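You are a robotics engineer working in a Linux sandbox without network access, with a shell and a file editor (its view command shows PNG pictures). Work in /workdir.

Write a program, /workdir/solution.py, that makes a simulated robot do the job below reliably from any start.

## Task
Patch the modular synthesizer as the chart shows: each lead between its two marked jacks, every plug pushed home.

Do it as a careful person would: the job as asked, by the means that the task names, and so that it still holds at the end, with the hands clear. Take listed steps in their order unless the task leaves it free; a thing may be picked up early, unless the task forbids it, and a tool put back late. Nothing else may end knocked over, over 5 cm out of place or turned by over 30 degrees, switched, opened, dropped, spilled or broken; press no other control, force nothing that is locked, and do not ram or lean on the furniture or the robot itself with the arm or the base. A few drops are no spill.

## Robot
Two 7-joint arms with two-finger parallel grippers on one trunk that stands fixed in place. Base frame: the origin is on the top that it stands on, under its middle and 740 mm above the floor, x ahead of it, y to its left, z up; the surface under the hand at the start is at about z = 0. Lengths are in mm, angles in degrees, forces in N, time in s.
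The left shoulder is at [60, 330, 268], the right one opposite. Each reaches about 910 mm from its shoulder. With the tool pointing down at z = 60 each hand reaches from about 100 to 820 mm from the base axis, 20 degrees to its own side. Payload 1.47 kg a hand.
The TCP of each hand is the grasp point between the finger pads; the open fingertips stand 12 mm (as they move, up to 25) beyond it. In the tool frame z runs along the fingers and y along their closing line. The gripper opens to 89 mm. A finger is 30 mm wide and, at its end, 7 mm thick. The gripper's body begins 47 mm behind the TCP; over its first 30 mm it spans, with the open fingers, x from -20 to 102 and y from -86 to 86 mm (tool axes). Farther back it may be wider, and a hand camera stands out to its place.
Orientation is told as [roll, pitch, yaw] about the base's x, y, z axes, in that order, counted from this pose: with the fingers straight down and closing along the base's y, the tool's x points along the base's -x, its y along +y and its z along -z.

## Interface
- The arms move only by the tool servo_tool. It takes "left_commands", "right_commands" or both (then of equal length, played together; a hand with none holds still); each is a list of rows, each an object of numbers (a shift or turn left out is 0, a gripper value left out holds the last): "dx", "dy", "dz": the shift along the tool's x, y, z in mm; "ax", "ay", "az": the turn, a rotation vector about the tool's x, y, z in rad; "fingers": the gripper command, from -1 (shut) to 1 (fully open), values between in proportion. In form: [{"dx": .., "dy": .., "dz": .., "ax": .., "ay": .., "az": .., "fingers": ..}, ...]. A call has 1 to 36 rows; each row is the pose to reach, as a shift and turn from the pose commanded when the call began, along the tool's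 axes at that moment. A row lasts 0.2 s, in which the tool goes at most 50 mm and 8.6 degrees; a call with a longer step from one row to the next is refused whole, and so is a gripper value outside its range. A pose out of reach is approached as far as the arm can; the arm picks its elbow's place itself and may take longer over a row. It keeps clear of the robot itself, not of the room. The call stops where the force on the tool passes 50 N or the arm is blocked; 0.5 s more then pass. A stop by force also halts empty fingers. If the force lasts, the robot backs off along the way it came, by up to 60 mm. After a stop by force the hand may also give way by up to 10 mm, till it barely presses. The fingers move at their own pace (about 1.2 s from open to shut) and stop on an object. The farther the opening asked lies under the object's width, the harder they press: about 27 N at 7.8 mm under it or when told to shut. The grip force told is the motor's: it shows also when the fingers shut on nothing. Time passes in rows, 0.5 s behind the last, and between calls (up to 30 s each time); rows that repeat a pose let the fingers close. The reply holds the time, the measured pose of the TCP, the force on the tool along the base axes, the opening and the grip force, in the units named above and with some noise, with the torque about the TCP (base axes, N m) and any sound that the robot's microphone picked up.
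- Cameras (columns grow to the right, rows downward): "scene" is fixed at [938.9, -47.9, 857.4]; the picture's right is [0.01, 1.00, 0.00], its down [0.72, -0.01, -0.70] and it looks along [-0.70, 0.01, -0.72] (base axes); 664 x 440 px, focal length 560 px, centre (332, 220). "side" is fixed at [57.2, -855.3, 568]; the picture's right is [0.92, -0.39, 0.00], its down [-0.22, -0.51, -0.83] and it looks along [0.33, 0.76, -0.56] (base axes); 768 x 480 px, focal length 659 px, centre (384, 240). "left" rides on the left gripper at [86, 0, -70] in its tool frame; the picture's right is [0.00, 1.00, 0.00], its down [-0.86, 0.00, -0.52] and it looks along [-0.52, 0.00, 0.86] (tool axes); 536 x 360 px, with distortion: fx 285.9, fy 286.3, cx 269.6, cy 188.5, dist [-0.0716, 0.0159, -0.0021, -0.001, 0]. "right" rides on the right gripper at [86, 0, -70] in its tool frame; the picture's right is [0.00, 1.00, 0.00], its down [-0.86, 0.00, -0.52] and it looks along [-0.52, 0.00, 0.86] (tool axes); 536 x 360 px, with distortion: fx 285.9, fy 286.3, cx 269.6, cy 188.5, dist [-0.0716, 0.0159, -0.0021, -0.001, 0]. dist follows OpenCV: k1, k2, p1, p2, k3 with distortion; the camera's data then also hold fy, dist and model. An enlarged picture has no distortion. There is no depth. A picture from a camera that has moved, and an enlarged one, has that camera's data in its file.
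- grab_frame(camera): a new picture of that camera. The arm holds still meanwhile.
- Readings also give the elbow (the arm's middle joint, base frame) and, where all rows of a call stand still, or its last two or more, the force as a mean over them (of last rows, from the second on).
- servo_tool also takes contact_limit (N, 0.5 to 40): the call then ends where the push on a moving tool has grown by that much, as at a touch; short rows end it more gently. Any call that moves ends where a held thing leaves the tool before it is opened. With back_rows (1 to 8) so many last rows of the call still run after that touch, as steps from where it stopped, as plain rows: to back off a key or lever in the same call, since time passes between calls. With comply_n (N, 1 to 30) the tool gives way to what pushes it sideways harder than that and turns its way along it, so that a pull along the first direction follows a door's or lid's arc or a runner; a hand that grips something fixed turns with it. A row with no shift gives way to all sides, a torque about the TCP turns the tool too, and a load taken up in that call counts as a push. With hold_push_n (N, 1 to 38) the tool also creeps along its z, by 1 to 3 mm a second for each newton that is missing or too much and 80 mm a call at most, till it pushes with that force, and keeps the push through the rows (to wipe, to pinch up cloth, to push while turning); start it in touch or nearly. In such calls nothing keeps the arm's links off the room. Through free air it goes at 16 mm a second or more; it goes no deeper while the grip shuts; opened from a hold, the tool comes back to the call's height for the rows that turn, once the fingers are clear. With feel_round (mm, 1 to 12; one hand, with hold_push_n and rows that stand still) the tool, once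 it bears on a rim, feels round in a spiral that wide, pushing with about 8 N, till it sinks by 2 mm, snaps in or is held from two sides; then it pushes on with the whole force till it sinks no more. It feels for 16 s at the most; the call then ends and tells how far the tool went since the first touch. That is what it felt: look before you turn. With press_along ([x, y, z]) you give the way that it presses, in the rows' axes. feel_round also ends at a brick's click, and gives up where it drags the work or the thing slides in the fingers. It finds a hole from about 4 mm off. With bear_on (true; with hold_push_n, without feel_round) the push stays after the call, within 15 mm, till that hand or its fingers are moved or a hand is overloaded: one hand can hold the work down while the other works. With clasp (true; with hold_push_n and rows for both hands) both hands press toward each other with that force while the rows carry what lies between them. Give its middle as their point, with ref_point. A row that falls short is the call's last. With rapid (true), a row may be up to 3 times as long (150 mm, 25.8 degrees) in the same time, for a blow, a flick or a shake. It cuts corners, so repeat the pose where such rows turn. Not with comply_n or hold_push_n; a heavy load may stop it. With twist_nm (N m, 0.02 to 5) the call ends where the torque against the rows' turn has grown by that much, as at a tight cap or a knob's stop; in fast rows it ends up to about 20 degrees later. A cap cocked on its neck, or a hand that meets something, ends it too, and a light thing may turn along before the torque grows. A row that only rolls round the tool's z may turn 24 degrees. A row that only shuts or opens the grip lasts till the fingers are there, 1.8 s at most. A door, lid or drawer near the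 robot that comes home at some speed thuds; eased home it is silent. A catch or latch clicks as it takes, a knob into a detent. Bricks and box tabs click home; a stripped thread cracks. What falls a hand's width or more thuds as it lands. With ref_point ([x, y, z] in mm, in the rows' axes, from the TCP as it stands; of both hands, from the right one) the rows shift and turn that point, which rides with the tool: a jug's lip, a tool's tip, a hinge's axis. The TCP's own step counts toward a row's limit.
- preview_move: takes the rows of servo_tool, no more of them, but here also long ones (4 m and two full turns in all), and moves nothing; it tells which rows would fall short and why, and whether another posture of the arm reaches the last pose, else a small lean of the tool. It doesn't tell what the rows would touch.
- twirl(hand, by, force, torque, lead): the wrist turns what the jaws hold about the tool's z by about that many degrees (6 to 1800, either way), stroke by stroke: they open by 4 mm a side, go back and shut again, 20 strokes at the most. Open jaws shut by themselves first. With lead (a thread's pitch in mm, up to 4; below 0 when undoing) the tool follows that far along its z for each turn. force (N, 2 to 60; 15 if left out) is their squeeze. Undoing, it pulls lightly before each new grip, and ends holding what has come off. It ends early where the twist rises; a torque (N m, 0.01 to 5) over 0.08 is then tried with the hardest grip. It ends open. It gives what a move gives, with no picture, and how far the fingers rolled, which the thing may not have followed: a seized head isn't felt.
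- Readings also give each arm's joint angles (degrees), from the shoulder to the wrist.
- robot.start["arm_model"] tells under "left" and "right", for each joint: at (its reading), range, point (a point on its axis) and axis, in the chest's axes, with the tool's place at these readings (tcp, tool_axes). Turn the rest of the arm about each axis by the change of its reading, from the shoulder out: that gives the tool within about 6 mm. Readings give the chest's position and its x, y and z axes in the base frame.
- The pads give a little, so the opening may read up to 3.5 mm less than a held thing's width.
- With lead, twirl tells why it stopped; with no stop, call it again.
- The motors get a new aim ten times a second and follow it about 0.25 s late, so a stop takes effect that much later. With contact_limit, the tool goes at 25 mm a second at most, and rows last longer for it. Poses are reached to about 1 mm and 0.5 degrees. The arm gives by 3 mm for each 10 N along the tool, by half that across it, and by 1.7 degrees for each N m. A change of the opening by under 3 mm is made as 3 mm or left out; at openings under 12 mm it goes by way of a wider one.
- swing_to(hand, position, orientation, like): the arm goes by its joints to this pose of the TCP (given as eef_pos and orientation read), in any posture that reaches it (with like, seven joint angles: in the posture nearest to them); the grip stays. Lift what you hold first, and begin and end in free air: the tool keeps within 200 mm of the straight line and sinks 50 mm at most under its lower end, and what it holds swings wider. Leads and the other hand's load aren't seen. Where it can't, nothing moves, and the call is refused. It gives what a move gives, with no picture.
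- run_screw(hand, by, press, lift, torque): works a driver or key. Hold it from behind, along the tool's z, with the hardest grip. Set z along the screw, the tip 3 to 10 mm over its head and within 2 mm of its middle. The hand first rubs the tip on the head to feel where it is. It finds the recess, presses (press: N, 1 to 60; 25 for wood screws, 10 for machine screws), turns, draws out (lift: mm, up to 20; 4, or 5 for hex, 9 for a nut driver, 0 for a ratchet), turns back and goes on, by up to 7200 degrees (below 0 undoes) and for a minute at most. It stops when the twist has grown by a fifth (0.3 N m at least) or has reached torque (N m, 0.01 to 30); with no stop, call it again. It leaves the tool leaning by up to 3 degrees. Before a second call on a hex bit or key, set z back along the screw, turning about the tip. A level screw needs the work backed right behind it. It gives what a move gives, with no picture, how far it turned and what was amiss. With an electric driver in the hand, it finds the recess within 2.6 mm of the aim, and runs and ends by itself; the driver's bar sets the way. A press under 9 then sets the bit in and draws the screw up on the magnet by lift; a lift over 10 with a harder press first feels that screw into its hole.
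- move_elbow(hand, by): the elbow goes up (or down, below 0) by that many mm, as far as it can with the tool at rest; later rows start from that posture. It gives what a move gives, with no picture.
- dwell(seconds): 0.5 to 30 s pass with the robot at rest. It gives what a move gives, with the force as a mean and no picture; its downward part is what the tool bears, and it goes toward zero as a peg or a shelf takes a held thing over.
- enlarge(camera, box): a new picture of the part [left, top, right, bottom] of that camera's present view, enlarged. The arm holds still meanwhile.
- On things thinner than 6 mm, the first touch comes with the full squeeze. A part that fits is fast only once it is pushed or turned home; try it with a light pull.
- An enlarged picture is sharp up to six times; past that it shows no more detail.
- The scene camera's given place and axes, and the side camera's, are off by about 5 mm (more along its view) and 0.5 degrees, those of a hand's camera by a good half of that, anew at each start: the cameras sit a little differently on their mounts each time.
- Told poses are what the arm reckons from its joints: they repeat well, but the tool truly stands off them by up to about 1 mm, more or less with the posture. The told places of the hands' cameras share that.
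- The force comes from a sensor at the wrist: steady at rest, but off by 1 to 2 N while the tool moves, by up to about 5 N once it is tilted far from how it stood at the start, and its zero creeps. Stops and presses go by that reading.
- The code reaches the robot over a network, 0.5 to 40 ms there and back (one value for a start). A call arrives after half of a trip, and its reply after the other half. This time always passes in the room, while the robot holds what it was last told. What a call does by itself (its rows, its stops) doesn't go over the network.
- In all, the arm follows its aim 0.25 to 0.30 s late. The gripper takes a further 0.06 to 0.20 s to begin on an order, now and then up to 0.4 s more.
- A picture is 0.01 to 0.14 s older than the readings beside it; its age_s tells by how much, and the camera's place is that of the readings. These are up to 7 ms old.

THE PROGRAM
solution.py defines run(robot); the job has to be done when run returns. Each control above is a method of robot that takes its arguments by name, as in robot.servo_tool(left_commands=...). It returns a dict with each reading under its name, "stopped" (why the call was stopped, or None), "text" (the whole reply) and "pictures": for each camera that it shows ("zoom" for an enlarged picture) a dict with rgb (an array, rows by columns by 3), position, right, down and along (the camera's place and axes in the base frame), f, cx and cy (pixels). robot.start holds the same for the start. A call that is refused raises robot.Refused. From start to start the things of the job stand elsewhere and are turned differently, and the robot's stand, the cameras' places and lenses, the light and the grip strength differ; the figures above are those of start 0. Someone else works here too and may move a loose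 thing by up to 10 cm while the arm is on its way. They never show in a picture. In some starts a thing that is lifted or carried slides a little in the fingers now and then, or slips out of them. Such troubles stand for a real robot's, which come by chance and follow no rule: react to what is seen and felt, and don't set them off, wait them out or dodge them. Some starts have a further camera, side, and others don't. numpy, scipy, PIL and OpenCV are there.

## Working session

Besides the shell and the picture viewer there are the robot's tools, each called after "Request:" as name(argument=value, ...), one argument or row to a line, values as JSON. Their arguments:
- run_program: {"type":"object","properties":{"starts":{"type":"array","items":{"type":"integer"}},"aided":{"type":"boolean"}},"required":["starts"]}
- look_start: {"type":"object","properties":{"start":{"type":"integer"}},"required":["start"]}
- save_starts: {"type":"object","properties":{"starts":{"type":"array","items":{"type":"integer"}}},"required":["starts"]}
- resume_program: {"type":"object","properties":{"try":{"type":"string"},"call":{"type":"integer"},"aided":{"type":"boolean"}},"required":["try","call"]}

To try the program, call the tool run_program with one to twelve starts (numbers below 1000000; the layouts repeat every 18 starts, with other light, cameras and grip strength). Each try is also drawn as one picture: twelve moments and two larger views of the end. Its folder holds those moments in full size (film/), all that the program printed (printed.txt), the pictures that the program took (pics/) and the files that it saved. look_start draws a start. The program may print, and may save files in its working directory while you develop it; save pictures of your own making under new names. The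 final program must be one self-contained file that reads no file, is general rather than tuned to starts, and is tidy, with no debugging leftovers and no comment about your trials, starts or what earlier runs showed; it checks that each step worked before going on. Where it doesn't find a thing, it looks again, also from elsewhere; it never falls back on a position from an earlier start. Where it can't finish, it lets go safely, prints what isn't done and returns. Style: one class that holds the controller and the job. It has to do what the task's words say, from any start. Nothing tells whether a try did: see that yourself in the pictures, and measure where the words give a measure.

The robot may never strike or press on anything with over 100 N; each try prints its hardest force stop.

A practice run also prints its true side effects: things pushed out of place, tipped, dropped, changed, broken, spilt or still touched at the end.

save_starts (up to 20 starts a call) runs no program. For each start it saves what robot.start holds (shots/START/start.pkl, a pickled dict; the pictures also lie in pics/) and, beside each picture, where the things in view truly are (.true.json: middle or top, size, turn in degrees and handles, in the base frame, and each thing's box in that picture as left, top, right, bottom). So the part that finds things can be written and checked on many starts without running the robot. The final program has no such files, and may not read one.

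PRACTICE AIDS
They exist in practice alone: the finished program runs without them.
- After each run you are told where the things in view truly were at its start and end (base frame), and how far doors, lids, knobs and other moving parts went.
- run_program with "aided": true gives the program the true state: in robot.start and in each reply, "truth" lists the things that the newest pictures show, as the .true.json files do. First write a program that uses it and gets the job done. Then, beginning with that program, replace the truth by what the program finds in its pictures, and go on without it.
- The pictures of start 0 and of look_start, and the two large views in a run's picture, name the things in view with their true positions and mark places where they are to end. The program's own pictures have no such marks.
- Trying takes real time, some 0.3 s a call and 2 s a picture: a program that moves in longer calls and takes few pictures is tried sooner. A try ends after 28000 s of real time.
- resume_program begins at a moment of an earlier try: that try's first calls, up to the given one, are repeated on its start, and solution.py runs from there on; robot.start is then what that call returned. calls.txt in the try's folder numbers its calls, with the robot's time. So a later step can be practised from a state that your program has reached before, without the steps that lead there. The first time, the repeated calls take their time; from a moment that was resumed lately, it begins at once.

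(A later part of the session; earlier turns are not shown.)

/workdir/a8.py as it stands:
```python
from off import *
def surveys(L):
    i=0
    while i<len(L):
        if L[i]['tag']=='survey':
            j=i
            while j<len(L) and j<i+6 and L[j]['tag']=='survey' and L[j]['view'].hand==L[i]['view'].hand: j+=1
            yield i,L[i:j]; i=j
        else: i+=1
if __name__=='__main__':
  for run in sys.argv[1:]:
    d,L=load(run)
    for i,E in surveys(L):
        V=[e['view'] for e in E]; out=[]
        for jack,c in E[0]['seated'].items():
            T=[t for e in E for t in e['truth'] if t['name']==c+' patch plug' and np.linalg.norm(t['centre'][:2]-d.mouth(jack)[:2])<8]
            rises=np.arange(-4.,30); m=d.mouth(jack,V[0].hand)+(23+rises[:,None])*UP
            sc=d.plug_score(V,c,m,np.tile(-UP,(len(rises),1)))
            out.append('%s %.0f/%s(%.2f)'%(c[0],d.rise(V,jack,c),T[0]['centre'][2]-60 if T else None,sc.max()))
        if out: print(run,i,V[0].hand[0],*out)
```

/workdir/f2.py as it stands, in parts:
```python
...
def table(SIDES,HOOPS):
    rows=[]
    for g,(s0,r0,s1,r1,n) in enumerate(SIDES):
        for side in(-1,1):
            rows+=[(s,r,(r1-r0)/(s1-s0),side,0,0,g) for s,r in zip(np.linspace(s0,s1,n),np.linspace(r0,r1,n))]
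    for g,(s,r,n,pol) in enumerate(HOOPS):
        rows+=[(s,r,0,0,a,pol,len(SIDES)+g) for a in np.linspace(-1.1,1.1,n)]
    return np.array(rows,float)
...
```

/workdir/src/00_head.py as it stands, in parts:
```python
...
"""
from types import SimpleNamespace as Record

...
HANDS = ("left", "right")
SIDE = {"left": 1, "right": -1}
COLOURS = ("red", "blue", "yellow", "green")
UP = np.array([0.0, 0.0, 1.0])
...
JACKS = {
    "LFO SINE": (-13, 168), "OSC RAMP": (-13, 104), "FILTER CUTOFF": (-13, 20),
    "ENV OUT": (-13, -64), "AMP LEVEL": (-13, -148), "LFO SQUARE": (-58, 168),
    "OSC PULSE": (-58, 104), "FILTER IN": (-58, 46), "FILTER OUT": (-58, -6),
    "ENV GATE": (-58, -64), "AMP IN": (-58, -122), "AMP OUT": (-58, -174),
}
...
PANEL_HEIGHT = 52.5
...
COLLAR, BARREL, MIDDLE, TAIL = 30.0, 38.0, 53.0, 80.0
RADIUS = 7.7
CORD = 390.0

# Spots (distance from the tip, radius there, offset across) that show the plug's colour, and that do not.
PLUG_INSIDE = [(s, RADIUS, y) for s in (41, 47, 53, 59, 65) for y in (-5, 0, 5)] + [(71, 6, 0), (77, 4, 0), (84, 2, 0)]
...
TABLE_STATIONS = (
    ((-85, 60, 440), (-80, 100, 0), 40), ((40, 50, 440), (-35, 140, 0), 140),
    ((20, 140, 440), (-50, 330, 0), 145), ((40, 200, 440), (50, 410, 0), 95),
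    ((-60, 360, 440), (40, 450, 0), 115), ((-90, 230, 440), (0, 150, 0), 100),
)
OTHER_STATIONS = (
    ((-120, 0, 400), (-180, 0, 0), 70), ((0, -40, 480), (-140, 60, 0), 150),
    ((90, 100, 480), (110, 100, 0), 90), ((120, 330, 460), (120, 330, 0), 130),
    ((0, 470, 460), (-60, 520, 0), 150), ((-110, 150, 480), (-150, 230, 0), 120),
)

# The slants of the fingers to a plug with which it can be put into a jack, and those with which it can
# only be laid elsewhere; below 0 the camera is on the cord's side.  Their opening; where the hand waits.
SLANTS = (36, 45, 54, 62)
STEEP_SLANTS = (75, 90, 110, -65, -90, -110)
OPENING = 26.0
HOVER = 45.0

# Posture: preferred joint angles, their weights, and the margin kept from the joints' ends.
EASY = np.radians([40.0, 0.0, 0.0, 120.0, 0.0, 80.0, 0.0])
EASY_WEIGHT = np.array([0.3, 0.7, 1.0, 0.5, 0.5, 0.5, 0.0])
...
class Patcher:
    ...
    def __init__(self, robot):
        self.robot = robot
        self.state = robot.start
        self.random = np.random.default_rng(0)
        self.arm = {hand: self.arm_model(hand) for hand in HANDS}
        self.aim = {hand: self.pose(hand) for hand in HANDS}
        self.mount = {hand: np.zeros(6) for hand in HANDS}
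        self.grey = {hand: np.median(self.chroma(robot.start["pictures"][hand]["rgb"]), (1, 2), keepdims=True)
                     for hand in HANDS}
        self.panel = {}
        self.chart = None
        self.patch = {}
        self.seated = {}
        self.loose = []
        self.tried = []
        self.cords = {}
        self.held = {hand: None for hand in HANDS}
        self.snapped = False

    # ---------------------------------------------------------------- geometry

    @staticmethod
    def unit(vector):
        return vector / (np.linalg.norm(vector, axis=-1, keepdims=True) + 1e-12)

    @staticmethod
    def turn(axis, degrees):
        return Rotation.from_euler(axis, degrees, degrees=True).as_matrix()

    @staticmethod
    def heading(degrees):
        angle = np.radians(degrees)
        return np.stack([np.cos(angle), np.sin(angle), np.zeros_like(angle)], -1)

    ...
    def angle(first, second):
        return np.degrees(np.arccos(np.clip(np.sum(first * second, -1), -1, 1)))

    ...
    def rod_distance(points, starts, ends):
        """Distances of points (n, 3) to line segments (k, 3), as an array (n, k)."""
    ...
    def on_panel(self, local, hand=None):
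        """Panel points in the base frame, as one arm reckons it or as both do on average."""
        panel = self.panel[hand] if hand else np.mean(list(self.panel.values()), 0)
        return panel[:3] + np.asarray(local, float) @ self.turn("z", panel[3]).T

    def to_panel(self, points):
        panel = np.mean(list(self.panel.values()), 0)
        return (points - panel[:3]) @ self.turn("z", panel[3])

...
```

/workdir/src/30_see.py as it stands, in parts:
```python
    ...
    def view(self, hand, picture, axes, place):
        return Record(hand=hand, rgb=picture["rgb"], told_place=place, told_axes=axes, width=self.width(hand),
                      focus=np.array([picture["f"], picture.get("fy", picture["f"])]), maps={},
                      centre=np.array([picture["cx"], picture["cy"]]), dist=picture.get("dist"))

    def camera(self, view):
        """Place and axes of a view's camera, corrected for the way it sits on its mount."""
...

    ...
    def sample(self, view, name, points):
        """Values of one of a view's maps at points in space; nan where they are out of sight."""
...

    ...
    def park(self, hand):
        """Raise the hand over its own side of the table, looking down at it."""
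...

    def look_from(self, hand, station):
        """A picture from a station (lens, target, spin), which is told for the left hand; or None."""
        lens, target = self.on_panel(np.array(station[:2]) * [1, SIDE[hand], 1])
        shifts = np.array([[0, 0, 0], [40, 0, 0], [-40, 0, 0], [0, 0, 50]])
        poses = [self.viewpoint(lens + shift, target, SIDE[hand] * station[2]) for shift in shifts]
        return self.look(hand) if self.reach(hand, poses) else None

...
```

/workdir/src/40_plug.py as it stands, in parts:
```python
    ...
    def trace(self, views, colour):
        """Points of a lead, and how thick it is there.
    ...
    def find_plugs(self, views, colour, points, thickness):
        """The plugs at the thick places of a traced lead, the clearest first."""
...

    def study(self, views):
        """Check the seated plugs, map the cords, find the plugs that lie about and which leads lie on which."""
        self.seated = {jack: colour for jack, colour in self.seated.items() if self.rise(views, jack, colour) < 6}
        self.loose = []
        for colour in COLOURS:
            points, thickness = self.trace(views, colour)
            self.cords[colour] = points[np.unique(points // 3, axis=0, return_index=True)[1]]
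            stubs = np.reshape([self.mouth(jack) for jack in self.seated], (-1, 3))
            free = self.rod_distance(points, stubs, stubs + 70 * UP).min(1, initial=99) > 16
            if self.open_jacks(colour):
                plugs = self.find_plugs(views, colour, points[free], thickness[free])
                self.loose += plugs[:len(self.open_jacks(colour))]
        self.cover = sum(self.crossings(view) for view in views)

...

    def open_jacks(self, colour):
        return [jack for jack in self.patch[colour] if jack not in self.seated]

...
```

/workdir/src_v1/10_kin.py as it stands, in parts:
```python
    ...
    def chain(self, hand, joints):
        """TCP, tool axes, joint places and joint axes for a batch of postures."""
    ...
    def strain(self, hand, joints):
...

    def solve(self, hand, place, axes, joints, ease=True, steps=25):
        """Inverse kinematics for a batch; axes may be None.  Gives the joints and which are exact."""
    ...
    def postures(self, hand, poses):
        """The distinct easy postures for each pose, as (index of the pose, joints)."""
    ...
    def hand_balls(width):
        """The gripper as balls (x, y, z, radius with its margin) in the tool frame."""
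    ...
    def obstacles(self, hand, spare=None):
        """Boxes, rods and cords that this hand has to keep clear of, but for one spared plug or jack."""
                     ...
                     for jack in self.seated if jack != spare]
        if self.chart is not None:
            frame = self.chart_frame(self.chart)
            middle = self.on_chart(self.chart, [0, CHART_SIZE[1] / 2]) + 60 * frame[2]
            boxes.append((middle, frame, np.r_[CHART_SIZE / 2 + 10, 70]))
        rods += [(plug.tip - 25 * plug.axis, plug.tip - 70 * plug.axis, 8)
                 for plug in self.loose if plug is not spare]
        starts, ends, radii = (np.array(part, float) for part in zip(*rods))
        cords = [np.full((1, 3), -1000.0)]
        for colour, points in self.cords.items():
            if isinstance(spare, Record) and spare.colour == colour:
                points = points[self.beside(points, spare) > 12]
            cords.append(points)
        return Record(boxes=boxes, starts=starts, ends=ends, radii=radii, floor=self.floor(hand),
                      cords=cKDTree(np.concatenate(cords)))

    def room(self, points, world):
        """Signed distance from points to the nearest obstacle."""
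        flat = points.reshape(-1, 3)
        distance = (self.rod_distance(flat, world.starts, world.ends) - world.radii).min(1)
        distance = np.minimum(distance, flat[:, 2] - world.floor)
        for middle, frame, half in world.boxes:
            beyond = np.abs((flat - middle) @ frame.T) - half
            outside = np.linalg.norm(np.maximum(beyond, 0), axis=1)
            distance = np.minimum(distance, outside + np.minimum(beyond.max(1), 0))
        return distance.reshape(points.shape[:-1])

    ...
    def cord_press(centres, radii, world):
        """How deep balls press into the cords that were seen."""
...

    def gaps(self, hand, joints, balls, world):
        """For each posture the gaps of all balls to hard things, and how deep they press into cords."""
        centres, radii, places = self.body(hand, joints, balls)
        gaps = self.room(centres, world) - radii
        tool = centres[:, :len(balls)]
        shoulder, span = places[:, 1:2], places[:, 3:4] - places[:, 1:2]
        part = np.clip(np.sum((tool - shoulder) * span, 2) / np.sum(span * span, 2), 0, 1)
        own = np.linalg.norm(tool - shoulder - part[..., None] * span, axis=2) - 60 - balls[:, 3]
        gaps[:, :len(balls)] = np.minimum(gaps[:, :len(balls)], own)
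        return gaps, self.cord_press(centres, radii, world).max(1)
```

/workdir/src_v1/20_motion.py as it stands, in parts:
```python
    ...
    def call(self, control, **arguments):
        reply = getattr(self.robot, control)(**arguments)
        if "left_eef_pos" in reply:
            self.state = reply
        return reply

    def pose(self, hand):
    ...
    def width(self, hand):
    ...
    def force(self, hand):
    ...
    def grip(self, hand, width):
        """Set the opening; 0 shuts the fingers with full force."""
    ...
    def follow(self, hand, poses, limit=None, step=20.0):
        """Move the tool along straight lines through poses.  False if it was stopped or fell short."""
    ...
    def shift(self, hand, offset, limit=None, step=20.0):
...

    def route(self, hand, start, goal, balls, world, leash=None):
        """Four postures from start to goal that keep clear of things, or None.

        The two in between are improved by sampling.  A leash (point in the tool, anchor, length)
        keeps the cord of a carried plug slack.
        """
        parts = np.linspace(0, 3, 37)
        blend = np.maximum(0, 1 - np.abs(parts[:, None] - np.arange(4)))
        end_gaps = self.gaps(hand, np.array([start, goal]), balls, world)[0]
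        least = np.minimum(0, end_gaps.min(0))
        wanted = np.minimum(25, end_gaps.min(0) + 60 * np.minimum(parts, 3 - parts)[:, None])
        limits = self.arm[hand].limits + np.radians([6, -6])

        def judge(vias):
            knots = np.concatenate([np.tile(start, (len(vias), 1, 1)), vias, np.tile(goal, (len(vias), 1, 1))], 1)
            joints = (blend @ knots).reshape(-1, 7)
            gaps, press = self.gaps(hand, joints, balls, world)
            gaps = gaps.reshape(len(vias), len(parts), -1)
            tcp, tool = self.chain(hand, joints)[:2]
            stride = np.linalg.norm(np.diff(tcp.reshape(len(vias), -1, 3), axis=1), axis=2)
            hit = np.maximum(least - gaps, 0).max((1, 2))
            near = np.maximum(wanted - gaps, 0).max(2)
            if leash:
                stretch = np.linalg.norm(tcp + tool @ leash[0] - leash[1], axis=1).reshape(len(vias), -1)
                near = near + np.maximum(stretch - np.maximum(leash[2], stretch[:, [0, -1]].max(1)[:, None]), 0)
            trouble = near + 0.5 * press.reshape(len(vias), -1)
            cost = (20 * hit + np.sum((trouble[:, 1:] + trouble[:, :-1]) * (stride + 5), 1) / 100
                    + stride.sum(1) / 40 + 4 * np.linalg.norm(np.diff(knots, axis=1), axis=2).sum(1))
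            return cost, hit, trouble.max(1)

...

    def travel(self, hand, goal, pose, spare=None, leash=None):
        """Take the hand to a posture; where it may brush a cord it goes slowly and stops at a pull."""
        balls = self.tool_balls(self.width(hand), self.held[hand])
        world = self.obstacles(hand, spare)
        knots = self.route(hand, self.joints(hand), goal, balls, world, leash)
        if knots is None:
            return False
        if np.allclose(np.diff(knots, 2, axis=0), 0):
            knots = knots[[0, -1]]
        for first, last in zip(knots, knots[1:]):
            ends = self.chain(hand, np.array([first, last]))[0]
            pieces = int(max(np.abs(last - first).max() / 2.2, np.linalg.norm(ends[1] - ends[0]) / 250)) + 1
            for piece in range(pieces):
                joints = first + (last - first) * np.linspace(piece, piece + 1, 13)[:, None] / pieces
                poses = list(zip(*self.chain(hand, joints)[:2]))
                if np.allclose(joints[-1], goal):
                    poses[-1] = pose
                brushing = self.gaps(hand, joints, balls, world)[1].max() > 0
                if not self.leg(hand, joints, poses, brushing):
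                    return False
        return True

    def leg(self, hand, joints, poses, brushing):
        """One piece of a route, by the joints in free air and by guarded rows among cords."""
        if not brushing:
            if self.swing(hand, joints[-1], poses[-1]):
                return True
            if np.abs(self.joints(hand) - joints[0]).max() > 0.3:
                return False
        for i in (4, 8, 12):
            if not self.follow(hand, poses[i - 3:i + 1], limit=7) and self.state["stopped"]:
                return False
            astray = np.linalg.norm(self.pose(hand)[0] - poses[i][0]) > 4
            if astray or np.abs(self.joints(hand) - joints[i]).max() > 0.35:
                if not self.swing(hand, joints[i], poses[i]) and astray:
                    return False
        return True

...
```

```bash
cd /workdir && python3 - <<'EOF'
s=open('src/40_plug.py').read()
a=s.index("    def study("); b=s.index("    def open_jacks(")
s=s[:a]+'''    def study(self, views):
        """Map the cords and find the plugs that are not in their jacks."""
        self.loose = []
        stubs = np.reshape([self.mouth(jack) for jack in self.seated], (-1, 3))
        for colour in COLOURS:
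            points, thickness = self.trace(views, colour)
            self.cords[colour] = points[np.unique(points // 3, axis=0, return_index=True)[1]]
            free = self.rod_distance(points, stubs, stubs + 70 * UP).min(1, initial=99) > 16
            if self.open_jacks(colour):
                plugs = self.find_plugs(views, colour, points[free], thickness[free])
                self.loose += plugs[:len(self.open_jacks(colour))]

'''+s[b:]
s+='''
    def rise(self, view, jack):
        """How far the lower edge of the barrel in a jack stands above home, in a slanted view; nan if unseen."""
        mouth, heights = self.mouth(jack, view.hand), np.arange(0, 36, 0.5)
        front = self.unit((self.camera(view)[0] - mouth) * [1, 1, 0])
        strip = RADIUS * np.array([front @ self.turn("z", angle) for angle in (-25, 0, 25)])
        tint = self.sample(view, self.seated[jack], mouth + strip + heights[:, None, None] * UP).mean(1)
        return heights[np.cumsum(0.4 - tint).argmax()] - (BARREL - COLLAR) + 0 * tint.sum()

    def check(self, hand):
        """Look at the plugs on the hand's half of the panel from the side; those not home count as loose again."""
        jacks = [jack for jack in self.seated if SIDE[hand] * JACKS[jack][1] > 0]
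        if not jacks:
            return
        points = np.array([self.mouth(jack) for jack in jacks])[:, None] + 25 * np.r_[np.eye(3), -np.eye(3), [2 * UP]]
        seen = set()
        for station in CHECK_STATIONS:
            if view := self.look_from(hand, station, points.reshape(-1, 3)):
                seen |= {jack for jack in jacks if np.isfinite(self.rise(view, jack))}
                jacks = [jack for jack in jacks if not self.rise(view, jack) < PROUD]
            if not jacks:
                break
        for jack in seen.intersection(jacks):
            del self.seated[jack]
'''
open('src/40_plug.py','w').write(s)

s=open('src/30_see.py').read()
s=s.replace("def look_from(self, hand, station):","def look_from(self, hand, station, points=None):").replace("return self.look(hand) if self.reach(hand, poses) else None","return self.look(hand, points) if self.reach(hand, poses) else None")
open('src/30_see.py','w').write(s)

s=open('src/00_head.py').read()
s=s.replace('''((-110, 150, 480), (-150, 230, 0), 120),
)''','''((-110, 150, 480), (-150, 230, 0), 120),
)
CHECK_STATIONS = (
    ((60, 380, 300), (-25, 90, 0), -105), ((-90, 360, 320), (-25, 90, 0), -75),
    ((-220, 0, 300), (-25, 90, 0), 25), ((-30, -160, 340), (-25, 90, 0), 90),
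)''').replace("CORD = 390.0\n","CORD = 390.0\nPROUD = 5.0\n")
open('src/00_head.py','w').write(s)

s=open('src/20_motion.py').read()
s=s.replace('''            self.state = reply
        return reply''','''            self.state = reply
        self.snapped |= "snap" in reply["text"]
        return reply''')
s=s.replace('''    def route(self, hand, start, goal, balls, world, leash=None):
        """Four postures from start to goal that keep clear of things, or None.

        The two in between are improved by sampling.  A leash (point in the tool, anchor, length)
        keeps the cord of a carried plug slack.
        """''','''    def route(self, hand, start, goal, balls, world):
        """Four postures from start to goal that keep clear of things, or None; two are found by sampling."""''')
s=s.replace('''            tcp, tool = self.chain(hand, joints)[:2]
            stride =''','''            tcp = self.chain(hand, joints)[0]
            stride =''')
s=s.replace('''            if leash:
                stretch = np.linalg.norm(tcp + tool @ leash[0] - leash[1], axis=1).reshape(len(vias), -1)
                near = near + np.maximum(stretch - np.maximum(leash[2], stretch[:, [0, -1]].max(1)[:, None]), 0)
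''','''            if self.held[hand]:
                near = near + self.snag(hand, joints, self.held[hand]).reshape(len(vias), -1)
''')
s=s.replace("def travel(self, hand, goal, pose, spare=None, leash=None):","def travel(self, hand, goal, pose, spare=None):").replace("balls, world, leash)","balls, world)")
s=s.replace('''            if not self.follow(hand, poses[i - 3:i + 1], limit=7) and self.state["stopped"]:
                return False
''','''            if not self.follow(hand, poses[i - 3:i + 1], limit=7) and self.state["stopped"]:
                self.follow(hand, [poses[i - 4]], limit=7)
                return False
''')
open('src/20_motion.py','w').write(s)

s=open('src/10_kin.py').read()
s=s.replace('''    def gaps(self, hand, joints, balls, world):''','''    def snag(self, hand, joints, held):
        """For each posture, by how much a held plug's cord would be pulled taut or run through the hand."""
        tcp, tool = self.chain(hand, joints)[:2]
        tail = held.tip - TAIL * held.axis
        anchor = np.einsum("nj,nji->ni", held.anchor - tcp, tool)
        parts = np.linspace(0.3, 0.9, 7)[:, None, None]
        cord = (1 - parts ** 2) * tail - 220 * parts * (1 - parts) * held.axis + parts ** 2 * anchor
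        apart = self.rod_distance(cord.reshape(-1, 3), np.array([[0, 0, -45.0], [0, 0, -90]]),
                                  np.array([[0, 0, -243.0], [100, 0, -82]])).reshape(len(parts), len(tcp), -1)
        stretch = np.linalg.norm(anchor - tail + 40 * held.axis, axis=1) - (CORD - 130)
        return np.maximum(48 - apart.min((0, 2)), 0) + held.tied * np.maximum(stretch, 0)

    def gaps(self, hand, joints, balls, world):''')
open('src/10_kin.py','w').write(s)
EOF
cat > src/50_plan.py <<'EOF'

    # ---------------------------------------------------------------- planning

    def hold(self, plug, slant):
        """A plug in the tool frame, as it sits when the fingers' corners take it off the table.

        Its cord leads to an anchor, to which it is tied if the lead's other plug is in a jack.
        """
        flip, way = np.sign(slant), 1 if abs(slant) <= 90 else -1
        sin, cos = np.sin(np.radians(abs(slant))), np.cos(np.radians(slant))
        axis, normal = np.array([flip * sin, 0, cos]), np.array([flip * cos, 0, -sin])
        reach = MIDDLE + way * (0.18 * min(abs(slant), 180 - abs(slant)) - 1)
        tied = [self.mouth(jack) + 90 * UP for jack in self.patch[plug.colour] if jack in self.seated]
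        free = [other.tip - 130 * other.axis for other in self.loose if other.colour == plug.colour and other is not plug]
        return Record(colour=plug.colour, tip=np.array([-12.5 * flip * way, 0, 22]) + 3 * normal + reach * axis,
                      axis=axis, anchor=(tied + free + [plug.tip - 200 * plug.axis])[0], tied=bool(tied))

    def tool_pose(self, held, tip, axis, side):
        """The tool pose that brings a held plug to a tip and axis, with the hand toward a side of it."""
        side = self.unit(side - (side @ axis) * axis)
        normal = self.unit(held.axis[2] * held.axis - UP)
        axes = np.c_[axis, side, np.cross(axis, side)] @ np.array([held.axis, normal, np.cross(held.axis, normal)])
        return tip - axes @ held.tip, axes

    def rate(self, hand, poses, balls, world, ways):
        """Postures for tool poses that are come to along ways, as (index of the pose, joints, cost)."""
        place, axes = (np.array(part) for part in zip(*poses))
        parts = np.linspace(0, 1, 4)[:, None, None, None]
        centres = place[:, None] + balls[:, :3] @ axes.transpose(0, 2, 1) + parts * ways[:, None]
        gaps = (self.room(centres, world) - balls[:, 3]).min(0)
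        press = self.cord_press(centres, balls[:, 3], world).max(0)
        tips = balls[:, 3] < 10
        cost = (0.3 * np.maximum(4 - gaps[:, ~tips].min(1), 0) + 0.6 * press[:, tips].max(1)
                + 0.06 * press[:, ~tips].max(1))
        clear = np.flatnonzero((gaps[:, tips].min(1) > -0.5) & (gaps[:, ~tips].min(1) > -1))
        owner, joints = self.postures(hand, [poses[i] for i in clear])
        if not len(owner):
            return []
        owner = clear[owner]
        raised, exact = self.solve(hand, place[owner] + ways[owner], axes[owner], joints, False, 8)
        gaps = self.gaps(hand, joints, balls, world)[0]
        clear = exact & (gaps[:, len(balls):].min(1) > 0) & (gaps.min(1) > -2)
        cost = cost[owner] + np.maximum(self.strain(hand, joints), self.strain(hand, raised))
        return list(zip(owner[clear], raised[clear], cost[clear]))

    def grasps(self, hand, plug):
        """The ways to take a plug, each with the posture that hovers over it."""
        if abs(plug.axis[2]) > 0.7:
            sides = self.heading(np.arange(0, 360, 30.0))
        else:
            across = self.unit(np.cross(plug.axis, UP))
            sides = [np.cross(across, plug.axis) + roll * across for roll in (0, -0.12, 0.12, -0.5, 0.5)]
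        options = [(slant, self.hold(plug, slant), self.unit(side - (side @ plug.axis) * plug.axis))
                   for slant in SLANTS + STEEP_SLANTS for side in sides]
        poses = [self.tool_pose(held, plug.tip, plug.axis, side) for _, held, side in options]
        ways = np.array([1.5 * HOVER * side for _, _, side in options])
        rated = self.rate(hand, poses, self.hand_balls(OPENING), self.obstacles(hand, plug), ways)
        return [Record(plug=plug, slant=options[i][0], held=options[i][1], side=options[i][2], joints=joints,
                       pose=(poses[i][0] + ways[i], poses[i][1]), cost=cost + 3 * abs(poses[i][1][2, 1]))
                for i, joints, cost in rated]

    def insertions(self, hand, held, jack, world):
        """The ways to put a held plug into a jack, each with the posture that hovers over it."""
        sides = self.heading(np.arange(0, 360, 12.0))
        poses = [self.tool_pose(held, self.mouth(jack, hand) - COLLAR * UP, -UP, side) for side in sides]
        way = (COLLAR + HOVER) * UP
        rated = self.rate(hand, poses, self.hand_balls(OPENING - 4), world, np.tile(way, (len(poses), 1)))
        return [Record(side=sides[i], joints=joints, pose=(poses[i][0] + way, poses[i][1]),
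                       cost=cost + max(sides[i] @ (self.on_panel([1, 0, 0]) - self.on_panel([0, 0, 0])), 0))
                for i, joints, cost in rated]

    def layings(self, hand, held):
        """The ways to lay a held plug down beside the case, where it is easily taken again."""
        world, poses, costs = self.obstacles(hand), [], []
        for x, y, azimuth in itertools.product((-80, -30, 20, 70), (250, 290, 330, 370), (75, 105, 135, 165)):
            tail = self.on_panel([x, SIDE[hand] * y, RADIUS + 5 - PANEL_HEIGHT], hand)
            axis = self.heading(SIDE[hand] * azimuth)
            body = tail + np.array([[0], [MIDDLE - 25], [TAIL]]) * axis
            crowd = np.maximum(50 - world.cords.query(body)[0], 0).max()
            slack = abs(np.linalg.norm(held.anchor - tail) - 210)
            if abs(body[2, 1]) < TABLE_REACH and self.room(body + 20 * UP, world).min() > 25:
                poses.append(self.tool_pose(held, body[2], axis, UP))
                costs.append(crowd / 8 + slack / 50 + 2 * axis @ self.unit(held.anchor - tail)
                             + 3 * (y < 280 and azimuth > 120))
        ways = np.tile(HOVER * UP, (len(poses), 1))
        rated = self.rate(hand, poses, self.hand_balls(OPENING), world, ways) if poses else []
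        return [Record(joints=joints, pose=(poses[i][0] + ways[i], poses[i][1]), cost=cost + costs[i])
                for i, joints, cost in rated]

    def rank(self, hand, start, held, ways):
        """Ways to bring a held plug somewhere from a posture, as (cost, way), the best first."""
        if not ways:
            return []
        change = np.array([way.joints for way in ways]) - start
        path = start + np.linspace(0.2, 1, 9)[:, None, None] * change
        snag = self.snag(hand, path.reshape(-1, 7), held).reshape(len(path), -1)
        costs = [way.cost for way in ways] + 0.15 * np.sum(change ** 2, 1) + 0.06 * snag.max(0) + 0.08 * snag[-1]
        return [(costs[i], ways[i]) for i in np.argsort(costs)]

    def standing(self, plug):
        """The open jack of its lead in which a plug stands, or None."""
        for jack in self.open_jacks(plug.colour):
            offset = plug.tip - self.mouth(jack)
            if plug.axis[2] < -0.9 and np.linalg.norm(offset[:2]) < 8 and offset[2] < 0:
                return jack
        return None

    def next_jack(self, plug):
        """A lead goes first into its nearer jack, so that its other plug stays beside the case."""
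        taken = [self.standing(other) for other in self.loose if other is not plug]
        jacks = sorted(self.open_jacks(plug.colour),
                       key=lambda jack: (jack in taken, abs(self.to_panel(plug.tip)[1] - JACKS[jack][1])))
        return self.standing(plug) or jacks[0]

    def burden(self, colour):
        """How far another unfinished lead lies above this one where the two meet."""
        mine, rise = self.cords[colour], 0.0
        for other in COLOURS:
            theirs = self.cords[other]
            apart = np.linalg.norm(mine[:, None, :2] - theirs[:, :2], axis=2)
            if other != colour and self.open_jacks(other) and apart.min(initial=99) < 9:
                upper, lower = theirs[(apart < 14).any(0), 2], mine[(apart < 14).any(1), 2]
                rise = max(rise, upper.clip(0, 25).mean() - lower.clip(0, 25).mean())
        return rise

    def urgency(self, plug):
        """Lower for plugs that should go first: of a lead that is begun or lies on top, and for the back row."""
        begun = len(self.open_jacks(plug.colour)) == 1
        front = min(JACKS[jack][0] for jack in self.patch[plug.colour]) < -30
        return (-20 * begun - 20 * bool(self.standing(plug)) + 3 * front + 4 * min(self.burden(plug.colour), 2)
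                + 60 * max(0.85 - plug.score, 0))

    def plan(self, hand):
        """The best grasp of a loose plug for this hand, or None.  Its jack is None if it only serves to re-lay it."""
        best = None
        for plug in self.loose:
            jack, urgency = self.next_jack(plug), self.urgency(plug)
            if SIDE[hand] * self.to_panel(plug.tip)[1] < -120:
                continue
            world = self.obstacles(hand, plug)
            world.cords = self.cloud(self.cords[other] for other in COLOURS if other != plug.colour)
            ways = {slant: self.insertions(hand, self.hold(plug, slant), jack, world) for slant in SLANTS}
            for grasp in self.grasps(hand, plug) if any(ways.values()) else []:
                ranked = self.rank(hand, grasp.joints, grasp.held, ways.get(grasp.slant))
                direct = 0 if self.standing(plug) else ranked[0][0] + ((grasp.slant - 48) / 14) ** 2 if ranked else np.inf
                detour = 12 + 4 * self.relaid.count(plug.colour) + (grasp.slant < 0)
                tried = sum(1 + (slant == grasp.slant) for tip, slant in self.tried if np.linalg.norm(plug.tip - tip) < 20)
                grasp.jack = jack if direct < detour and grasp.slant in SLANTS else None
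                grasp.cost += urgency + (direct if grasp.jack else detour) + 3 * tried
                if best is None or grasp.cost < best.cost:
                    best = grasp
        return best
EOF
cat > src/60_act.py <<'EOF'

    # ---------------------------------------------------------------- taking and plugging

    def approach(self, hand, grasp):
        """Hover over a plug and look at it closely, planning anew if it lies otherwise.  Gives the grasp or None."""
        for _ in range(3):
            plug = grasp.plug
            seen = self.travel(hand, grasp.joints, grasp.pose, plug) and self.inspect(hand, plug, 8)
            if not seen:
                break
            agrees = np.linalg.norm(seen.tip - plug.tip) < 7 and self.angle(seen.axis, plug.axis) < 7
            plug.tip, plug.axis, plug.score = seen.tip, seen.axis, 1.0
            if agrees:
                return grasp
            grasp = self.plan(hand)
            if grasp is None:
                return None
        self.tried.append((grasp.plug.tip, grasp.slant))
        return None

    def take(self, hand, grasp):
        """Lower the fingers round a plug by sight and shut them.  True if they hold it."""
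        plug = grasp.plug
        self.tried.append((plug.tip, grasp.slant))
        for height, step in ((20, 5), (0, 3), (0, 2)):
            place, axes = self.tool_pose(grasp.held, plug.tip, plug.axis, grasp.side)
            if np.linalg.norm(place - self.pose(hand)[0]) < 1.5:
                break
            if not self.follow(hand, [(place + height * grasp.side, axes)], limit=4, step=step):
                if np.linalg.norm(place - self.pose(hand)[0]) > 3.5:
                    return self.withdraw(hand, grasp.side)
                self.shift(hand, 0.5 * grasp.side)
                break
            plug = self.inspect(hand, plug, 4)
            if plug is None:
                return self.withdraw(hand, grasp.side)
        self.grip(hand, 0)
        if abs(self.width(hand) - 2 * RADIUS) > 1.5:
            self.grip(hand, OPENING)
            return self.withdraw(hand, grasp.side)
        self.held[hand] = grasp.held
        self.loose = [other for other in self.loose if other is not grasp.plug]
        self.cords[plug.colour] = np.zeros((0, 3))
        return True

    def withdraw(self, hand, way):
        self.shift(hand, 60 * way, limit=8)
        return False

    def let_go(self, hand):
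        """Lower what the hand holds until it touches, open the fingers and draw back."""
        if self.width(hand) > 3:
            self.shift(hand, -min(self.pose(hand)[0][2], 150) * UP, limit=4, step=3)
            self.shift(hand, UP)
        self.grip(hand, OPENING)
        self.held[hand] = None
        self.withdraw(hand, UP)

    def measure(self, hand):
        """See how the plug sits in the fingers.  False if it is not seen there."""
        held, (place, axes) = self.held[hand], self.pose(hand)
        guess = Record(colour=held.colour, tip=place + axes @ held.tip, axis=axes @ held.axis)
        seen = self.width(hand) > 12 and (self.inspect(hand, guess, 3) or self.inspect(hand, guess, 12))
        if seen:
            held.tip, held.axis = (seen.tip - place) @ axes, seen.axis @ axes
        return bool(seen)

    def carry(self, hand, find_ways):
        """Carry the held plug by the best of the ways found for it, anew if it shifts.  Gives that way or None."""
        held = self.held[hand]
        for _ in range(4):
            tip, axis, before = held.tip, held.axis, self.state
            for _, way in self.rank(hand, self.joints(hand), held, find_ways())[:3]:
                arrived = self.travel(hand, way.joints, way.pose)
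                if arrived or self.state is not before:
                    break
            else:
                return None
            if not self.measure(hand) and self.width(hand) < 12:
                return None
            if arrived and np.linalg.norm(held.tip - tip) < 5 and self.angle(held.axis, axis) < 4:
                return way
        return None

    def lay_down(self, hand):
        """Put the held plug down beside the case, or else where it is."""
        held = self.held[hand]
        self.relaid.append(held.colour)
        if self.width(hand) > 12:
            self.carry(hand, lambda: self.layings(hand, held))
        self.let_go(hand)

    def depth(self, hand, jack):
        """How deep the held plug's tip stands under the mouth of a jack."""
        place, axes = self.pose(hand)
        return self.mouth(jack, hand)[2] - (place + axes @ self.held[hand].tip)[2]

    def enter(self, hand, jack, side):
        """Find the jack's hole with the plug's tip.  True if the tip is well inside."""
        mouth, across = self.mouth(jack, hand), np.cross(UP, side)
        for out, over in ((0, 0), (2, 0), (-2, 0), (0, 2), (0, -2), (3, 2), (-3, -2), (3, -2), (-3, 2)):
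            place, axes = self.tool_pose(self.held[hand], mouth + out * side + over * across, -UP, side)
            if not self.follow(hand, [(place + 5 * UP, axes)], limit=6):
                return False
            self.shift(hand, -14 * UP, limit=5, step=1.2)
            if self.depth(hand, jack) > 4.5:
                return True
            self.shift(hand, 8 * UP)
            if not self.measure(hand) and self.width(hand) < 12:
                return False
        return False

    def press(self, hand, jack, zero, force):
        """Press the plug down in steps, giving way sideways, until it snaps in or bears that force."""
        self.snapped = False
        for _ in range(24):
            load, depth, snapped = self.force(hand) - zero, self.depth(hand, jack), self.snapped
            if load[2] > force or depth > COLLAR + 4:
                break
            step = 1.5 if snapped else np.clip(COLLAR - 17 - depth, 0, 8) + np.clip((force + 4 - load[2]) / 6, 1, 3)
            if not self.shift(hand, 0.12 * load * [1, 1, 0] - step * UP, step=3) or snapped:
                break
        self.shift(hand, 0.3 * (self.force(hand) - zero))
        return self.snapped

    def seat(self, hand, jack, side, zero):
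        """Push the plug home and let go; if the fingers slide on its barrel, they push on its shoulder."""
        held = self.held[hand]
        home = self.press(hand, jack, zero, 32)
        self.grip(hand, OPENING)
        if not home:
            held.tip = held.tip + SHOULDER * held.axis
            self.shift(hand, (self.depth(hand, jack) + 2) * UP, limit=8)
            self.grip(hand, 9.5)
            home = self.press(hand, jack, zero, 42) or abs(self.depth(hand, jack) - COLLAR) < 3
            self.grip(hand, OPENING)
        self.held[hand] = None
        self.cords[held.colour] = self.mouth(jack, hand) + np.arange(20.0, 150, 5)[:, None] * UP
        for way in (25 * side + 22 * UP, 45 * side + 20 * UP):
            if not self.shift(hand, way, limit=6):
                self.shift(hand, -0.2 * way, limit=6)
        self.seated[jack] = held.colour
        rise = self.rise(self.look(hand, self.mouth(jack, hand) + 20 * UP + 24 * np.r_[np.eye(3), -np.eye(3)]), jack)
        if not (home or rise < PROUD - 2):
            del self.seated[jack]
        return jack in self.seated

    def handle(self, hand, grasp):
        """Take a plug and put it into its jack, or lay it where that can be done.  True if that worked."""
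        standing, zero = self.standing(grasp.plug), self.force(hand)
        if not self.take(hand, grasp):
            return False
        if standing and grasp.jack:
            return self.seat(hand, grasp.jack, self.unit(grasp.side * [1, 1, 0]), zero)
        self.shift(hand, 60 * UP, limit=30 if grasp.plug.axis[2] < -0.9 else 10)
        self.measure(hand)
        if grasp.jack and self.width(hand) > 12:
            way = self.carry(hand, lambda: self.insertions(hand, grasp.held, grasp.jack, self.obstacles(hand)))
            zero = self.force(hand)
            if way and self.enter(hand, grasp.jack, way.side):
                return self.seat(hand, grasp.jack, way.side, zero)
            self.shift(hand, 40 * UP, limit=8)
        self.lay_down(hand)
        return grasp.jack is None

    def work(self, hand, stations):
        """Let one hand plug in what it can, and check that."""
        failures = 0
        for _ in range(16):
            grasp = failures < 4 and len(self.seated) < 8 and self.survey(hand, stations) and self.plan(hand)
            if not grasp:
                break
            grasp = self.approach(hand, grasp)
            failures = 0 if grasp and self.handle(hand, grasp) else failures + 1
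        self.check(hand)
        self.park(hand)

    def prepare(self):
        """Calibrate both hands and read the chart.  Gives the hands that are ready."""
        for hand in HANDS:
            self.grip(hand, OPENING)
        self.park("left")
        ready = []
        for hand in HANDS[::-1]:
            ready += [hand] if self.calibrate(hand) else []
            if hand == "right":
                self.park(hand)
        return ready[::-1]

    def job(self):
        ready = self.prepare()
        for stations in (TABLE_STATIONS, TABLE_STATIONS + OTHER_STATIONS[:3], TABLE_STATIONS + OTHER_STATIONS[3:]):
            for hand in ready:
                if len(self.seated) < 8:
                    self.work(hand, stations)
        if len(self.seated) < 8:
            print("Not done:", [jack for colour in self.patch for jack in self.open_jacks(colour)])
EOF
python3 - <<'EOF'
s=open('/workdir/src/00_head.py').read()
s=s.replace("from types import SimpleNamespace as Record","import itertools\nfrom types import SimpleNamespace as Record")
s=s.replace("HOVER = 45.0\n","HOVER = 45.0\nSHOULDER = 19.0\nTABLE_REACH = 500.0\n").replace("        self.tried = []\n","        self.tried = []\n        self.relaid = []\n")
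open('/workdir/src/00_head.py','w').write(s)
s=open('/workdir/src/10_kin.py').read()
s=s.replace("        cords = [np.full((1, 3), -1000.0)]\n","        cords = []\n").replace("cords=cKDTree(np.concatenate(cords)))","cords=self.cloud(cords))")
s=s.replace("    def room(self","""    @staticmethod
    def cloud(parts):
        return cKDTree(np.concatenate([np.full((1, 3), -1000.0), *parts]))

    def room(self""")
open('/workdir/src/10_kin.py','w').write(s)
EOF
cat > dev_tail.py <<'EOF'


import pickle, time, copy
np.set_printoptions(precision=1, suppress=True, linewidth=250)
def I(v): return '('+' '.join('%.0f'%x for x in np.ravel(v))+')'
def AZ(v): return np.degrees(np.arctan2(v[1],v[0]))%360
def P(p): return None if p is None else '%s%s az%.0f el%.0f s%.2f'%(p.colour[0],I(p.tip),AZ(p.axis),np.degrees(np.arcsin(p.axis[2])),getattr(p,'score',0))
class Dev(Patcher):
    def __init__(self, robot):
        self.n=0; self.out=open('trace.txt','w'); self.verbose=None; self.events=[]
        super().__init__(robot); self.log=[]; self.t0=time.time(); self.tag='cal'; self.arg=None
    def say(self,*a): print('[c%d %.0fs p%d]'%(self.n,self.state['t'],len(self.log)),*a,flush=True,file=self.out)
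    def note(self,*a): self.say('!!',*a); self.events.append(' '.join(map(str,a))+'@%d'%self.n)
    def call(self, control, **a):
        self.n+=1
        try: r=super().call(control, **a)
        except self.robot.Refused as e:
            self.say('  REFUSED',control,str(e)[:200]); raise
        if r.get('stopped'):
            h=a.get('hand') or ('left' if 'left_commands' in a else 'right')
            if 'as much as was asked' in r['stopped']: self.say('  touch',sys._getframe(2).f_code.co_name,sys._getframe(3).f_code.co_name,I(self.pose(h)[0]),I(self.force(h)))
            else: self.note('STOP',control,r['stopped'][:120])
        known=('t:','left','right','chest','head','stop')
        extra=[l for l in r['text'].split('\n') if l and not l.startswith(known) and control not in('grab_frame','enlarge')]
        if extra:
            if self.verbose is not None: self.verbose.append(str(extra))
            else: self.say('  text',extra)
        return r
    def look(self, hand, points=None):
        v=super().look(hand, points)
        d=dict(vars(v)); d['maps']={}; d['rgb']=cv2.imencode('.png',v.rgb)[1]
        self.log.append(dict(view=d,tag=self.tag,t=self.state['t'],pose=self.pose(hand),truth=self.state.get('truth'),held=copy.deepcopy(self.held[hand]),seated=dict(self.seated),n=self.n,arg=copy.deepcopy(self.arg),joints={h:self.joints(h) for h in HANDS}))
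        return v
    def snap(self):
        cam='side' if 'side' in self.robot.start['pictures'] else 'scene'
        self.call('grab_frame',camera=cam)
    def calibrate(self,h):
        r=super().calibrate(h); self.say('cal',h,r,self.mount[h]*[1,1,1,57,57,57],self.panel.get(h),self.chart)
        if not r: self.note('calibration failed',h)
        return r
    def survey(self,hand,st):
        self.tag='survey'; r=super().survey(hand,st); self.say('SURVEY',hand,'; '.join(P(p) for p in self.loose)); self.dump(); return r
    def plan(self,hand):
        g=super().plan(hand)
        self.say('PLAN',g and '%s -> %s slant %d side %s J%s cost %.1f'%(P(g.plug),g.jack,g.slant,g.side,I(np.degrees(g.joints)),g.cost),'burden',I([10*self.burden(c) for c in COLOURS])); return g
    def approach(self,hand,g):
        r=super().approach(hand,g)
        if not r: self.note('approach failed',P(g.plug))
        return r
    def inspect(self,hand,plug,*a):
        self.tag='inspect'; self.arg=(plug,a); r=super().inspect(hand,plug,*a); self.tag='zoom'; self.last=r
        if self.held[hand] is None or r is None: self.say(' inspect',P(r))
        return r
    def measure(self,hand):
        r=super().measure(hand); h=self.held[hand]; self.say(' measure',r,h.tip,'slant %.1f'%np.degrees(np.arctan2(h.axis[0],h.axis[2])),'s%.2f'%(self.last.score if self.last else 0),'w',self.width(hand),'F',I(self.force(hand)))
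        if not r: self.note('unseen w%.0f'%self.width(hand))
        return r
    def take(self,hand,g):
        r=super().take(hand,g)
        if not r: self.note('take failed',P(g.plug))
        return r
    def carry(self,hand,f):
        r=super().carry(hand,f); self.say('CARRY',r and '%.0f'%AZ(getattr(r,'side',UP)),I(np.degrees(self.joints(hand))),'snag %.0f'%self.snag(hand,self.joints(hand)[None],self.held[hand])[0]); self.snap()
        if not r: self.note('carry failed')
        return r
    def lay_down(self,hand):
        self.note('lay',self.held[hand].colour); super().lay_down(hand); self.snap()
    def enter(self,hand,jack,side):
        self.tag='jack'; self.arg=jack; self.look(hand, self.mouth(jack,hand) + 16 * self.heading(np.arange(0, 360, 45.0)))
        n=self.n; r=super().enter(hand,jack,side); self.say('ENTER',r,'tries',(self.n-n+2)//4)
        if not r: self.note('enter failed',jack)
        elif self.n-n>3: self.events.append('e%d'%((self.n-n+2)//4))
        return r
    def depth(self,hand,jack):
        r=super().depth(hand,jack)
        if self.verbose is not None: self.verbose.append('%.1f/%.0f'%(r,self.force(hand)[2]))
        return r
    def press(self,hand,jack,zero,force):
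        self.verbose=[]; r=super().press(hand,jack,zero,force); v,self.verbose=self.verbose,None; self.say('PRESS',r,*v)
        if not r: self.note('no snap',jack,force)
        return r
    def rise(self,view,jack):
        r=super().rise(view,jack); self.rises.append('%s %.1f'%(jack,r)); return r
    def seat(self,hand,jack,*a):
        self.rises=[]; self.tag='seat'; self.arg=jack; r=super().seat(hand,jack,*a); self.say('SEAT',r,self.rises); self.snap(); return r
    def check(self,hand):
        self.rises=[]; self.tag='check'; n=set(self.seated); super().check(hand); self.say('CHECK',hand,list(dict.fromkeys(self.rises)))
        if n-set(self.seated): self.note('unseated',n-set(self.seated))
    def travel(self,hand,goal,pose,*a,**k):
        n=self.n; r=super().travel(hand,goal,pose,*a,**k)
        if not r: self.say('  travel failed' if self.n>n else '  no route',I(pose[0]),I(np.degrees(goal)),'at',I(self.pose(hand)[0]),I(np.degrees(self.joints(hand))))
        return r
    def dump(self):
        pickle.dump(dict(log=self.log,mount=self.mount,panel=self.panel,chart=self.chart,patch=self.patch,seated=self.seated,grey=self.grey),open('log.pkl','wb'))
import sys
EOF
cat > exp.py <<'EOF'
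def run(robot):
    d=Dev(robot)
    try: d.job()
    finally: d.dump(); print(len(d.seated),'; '.join(d.events))
EOF
sh b.sh; cat > a4.py <<'EOF'
from a8 import *
import time
exec(open('dev_tail.py').read().split('class Dev')[0])
for run in sys.argv[1:]:
    d,L=load(run); d.state=dict(d.state)
    for i,E in surveys(L):
        V=[e['view'] for e in E]; hand=V[0].hand; d.seated=dict(E[0]['seated'])
        for h in HANDS: d.state[h+'_joint angles']=np.degrees(E[-1]['joints'][h]) if 'joints' in E[-1] else [-20,0,0,100,0,80,60]
        d.study(V); t0=time.time(); g=d.plan(hand); s=''
        if g and g.jack:
            w=d.obstacles(hand,g.plug); w.cords=d.cloud(d.cords[o] for o in COLOURS if o!=g.plug.colour)
            c,w=d.rank(hand,g.joints,g.held,d.insertions(hand,g.held,g.jack,w))[0]; s='az %.0f J%s c%.1f'%(AZ(w.side),I(np.degrees(w.joints)),c)
        elif g:
            d.cords[g.plug.colour]=np.zeros((0,3)); r=d.rank(hand,g.joints,g.held,d.layings(hand,g.held)); s='lay %d'%len(r)+(' %s c%.1f'%(I(r[0][1].pose[0]),r[0][0]) if r else '')
        print(run,i,hand[0],g and '%s -> %s slant %d J%s cost %.1f'%(P(g.plug),g.jack,g.slant,I(np.degrees(g.joints)),g.cost),s,'%.1fs'%(time.time()-t0),'' if g else [P(p) for p in d.loose])
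EOF
python3 a4.py 008_start0 008_start43 010_start11 010_start3
```

```text
008_start0 13 l b(216 361 8) az161 el0 s0.97 -> LFO SINE slant 45 J(63 10 -61 139 -1 80 157) cost 3.9 az 264 J(61 5 1 125 -23 89 -25) c1.8 1.1s 
008_start0 26 l b(307 298 8) az132 el0 s0.94 -> FILTER CUTOFF slant 54 J(27 10 -6 130 -10 76 156) cost -17.3 az 12 J(31 24 3 105 35 93 35) c2.1 0.8s 
008_start0 40 l r(71 183 8) az205 el0 s0.99 -> OSC RAMP slant 45 J(17 -21 2 167 27 75 -151) cost 6.0 az 204 J(74 -12 4 148 -48 66 -49) c1.3 0.6s 
008_start0 53 l r(265 59 87) az207 el-45 s0.95 -> OSC RAMP slant 45 J(51 -21 5 142 1 61 -95) cost 3.9 az 204 J(74 -12 4 148 -48 66 -49) c0.6 0.6s 
008_start0 66 l r(136 192 -6) az172 el-17 s0.94 -> OSC RAMP slant 62 J(40 -39 13 171 13 60 -143) cost 9.4 az 168 J(80 -30 0 172 -88 55 -44) c2.9 0.6s 
008_start0 81 l r(129 191 8) az174 el0 s0.90 -> None slant -110 J(87 -11 5 160 148 -40 -70) cost -0.7 lay 66 (329 243 80) c1.0 0.3s 
008_start0 87 r g(128 -319 8) az172 el0 s0.97 -> AMP LEVEL slant 54 J(43 -32 -50 162 -17 78 -157) cost 3.7 az 144 J(72 -24 5 162 -49 76 -41) c1.3 0.9s 
008_start0 106 r y(286 -368 8) az164 el0 s0.97 -> AMP IN slant 45 J(-54 25 47 122 -12 88 -157) cost 6.2 az 108 J(67 -8 3 141 -25 86 -27) c1.7 0.9s 
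008_start0 118 r y(176 -405 8) az227 el0 s0.96 -> AMP IN slant 54 J(11 -18 -2 161 -18 72 151) cost 5.9 az 120 J(75 -5 3 143 -32 88 -27) c1.9 0.8s 
008_start0 132 r y(124 -140 8) az26 el0 s0.90 -> FILTER OUT slant 36 J(155 -24 -7 174 -43 76 150) cost -10.5 az 156 J(77 -15 5 147 -38 64 -53) c2.5 0.5s 
008_start43 13 l b(280 295 8) az213 el0 s0.96 -> LFO SINE slant 45 J(-23 13 15 129 10 82 -157) cost 1.9 az 264 J(57 10 0 120 -26 88 -29) c1.2 1.2s 
008_start43 29 l b(250 363 8) az138 el0 s0.97 -> FILTER CUTOFF slant 45 J(28 7 -13 137 -14 80 157) cost -17.2 az 252 J(69 29 -1 93 -26 95 -33) c2.2 0.9s 
008_start43 43 l b(289 12 60) az179 el2 s0.96 -> FILTER CUTOFF slant 45 J(32 30 2 95 23 96 -153) cost -18.6 az 228 J(73 17 -0 111 -38 81 -43) c1.1 0.9s 
008_start43 58 l r(180 246 8) az198 el0 s0.99 -> OSC RAMP slant 62 J(15 -17 -2 158 9 67 -153) cost 6.6 az 180 J(71 -17 3 162 -85 57 -41) c2.0 0.9s 
008_start43 77 l r(336 60 51) az205 el-54 s0.92 -> OSC RAMP slant 45 J(49 -9 5 138 -11 53 -90) cost 4.4 az 204 J(66 -10 3 146 -53 61 -53) c0.6 0.7s 
008_start43 90 l r(184 194 8) az170 el0 s0.91 -> None slant 90 J(58 -33 -15 169 -18 49 -131) cost -2.8 lay 77 (297 256 77) c2.1 0.4s 
008_start43 96 r g(284 -298 8) az165 el0 s0.99 -> AMP LEVEL slant 36 J(-47 32 46 118 -6 92 -157) cost 6.2 az 108 J(49 -11 2 141 -31 73 -42) c1.4 1.4s 
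008_start43 107 r g(291 -284 8) az147 el0 s0.99 -> AMP LEVEL slant 45 J(-16 15 9 127 12 83 -157) cost 3.9 az 108 J(54 -4 1 138 -35 80 -36) c1.2 1.4s 
008_start43 122 r None  0.5s ['r(185 187 8) az181 el0 s0.85', 'y(565 198 8) az85 el0 s0.74', 'y(246 -341 8) az196 el0 s0.74', 'g(225 -358 8) az191 el0 s0.97']
010_start11 13 l b(198 419 7) az162 el0 s0.97 -> LFO SINE slant 45 J(21 3 -29 142 -12 79 159) cost 2.6 az 276 J(44 1 0 132 -27 86 -28) c1.9 1.6s 
010_start11 37 l b(184 366 7) az148 el0 s0.98 -> FILTER CUTOFF slant 62 J(74 -44 -58 162 -41 84 -157) cost -14.8 az 216 J(75 5 2 138 -56 80 -35) c1.4 1.0s 
010_start11 66 r g(122 -116 8) az212 el0 s0.99 -> AMP LEVEL slant 54 J(50 5 9 135 10 75 -157) cost 2.5 az 144 J(70 -2 3 141 -53 74 -40) c1.8 1.6s 
010_start11 105 r g(166 -157 8) az224 el0 s0.99 -> ENV OUT slant 62 J(66 -3 -9 143 -0 69 -165) cost -16.0 az 156 J(79 9 1 132 -62 77 -38) c1.4 1.2s 
010_start3 13 l b(213 290 7) az157 el0 s0.97 -> LFO SINE slant 36 J(-33 26 58 131 -17 92 -157) cost 3.7 az 240 J(61 1 2 128 -31 74 -42) c1.3 1.3s 
010_start3 42 l b(211 272 7) az134 el0 s0.96 -> FILTER CUTOFF slant 45 J(92 12 -61 138 2 81 157) cost -15.2 az 276 J(65 50 -2 57 -14 115 -22) c3.1 1.5s 
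010_start3 105 r g(159 -393 6) az176 el0 s0.98 -> AMP LEVEL slant 54 J(-55 -13 35 154 2 73 157) cost 4.1 az 312 J(-7 7 -3 129 30 92 25) c2.0 1.3s 
010_start3 129 r g(173 -332 6) az189 el0 s0.97 -> None slant 75 J(-25 -39 23 170 18 64 151) cost -5.5 lay 48 (251 -386 78) c0.5 0.9s 
```

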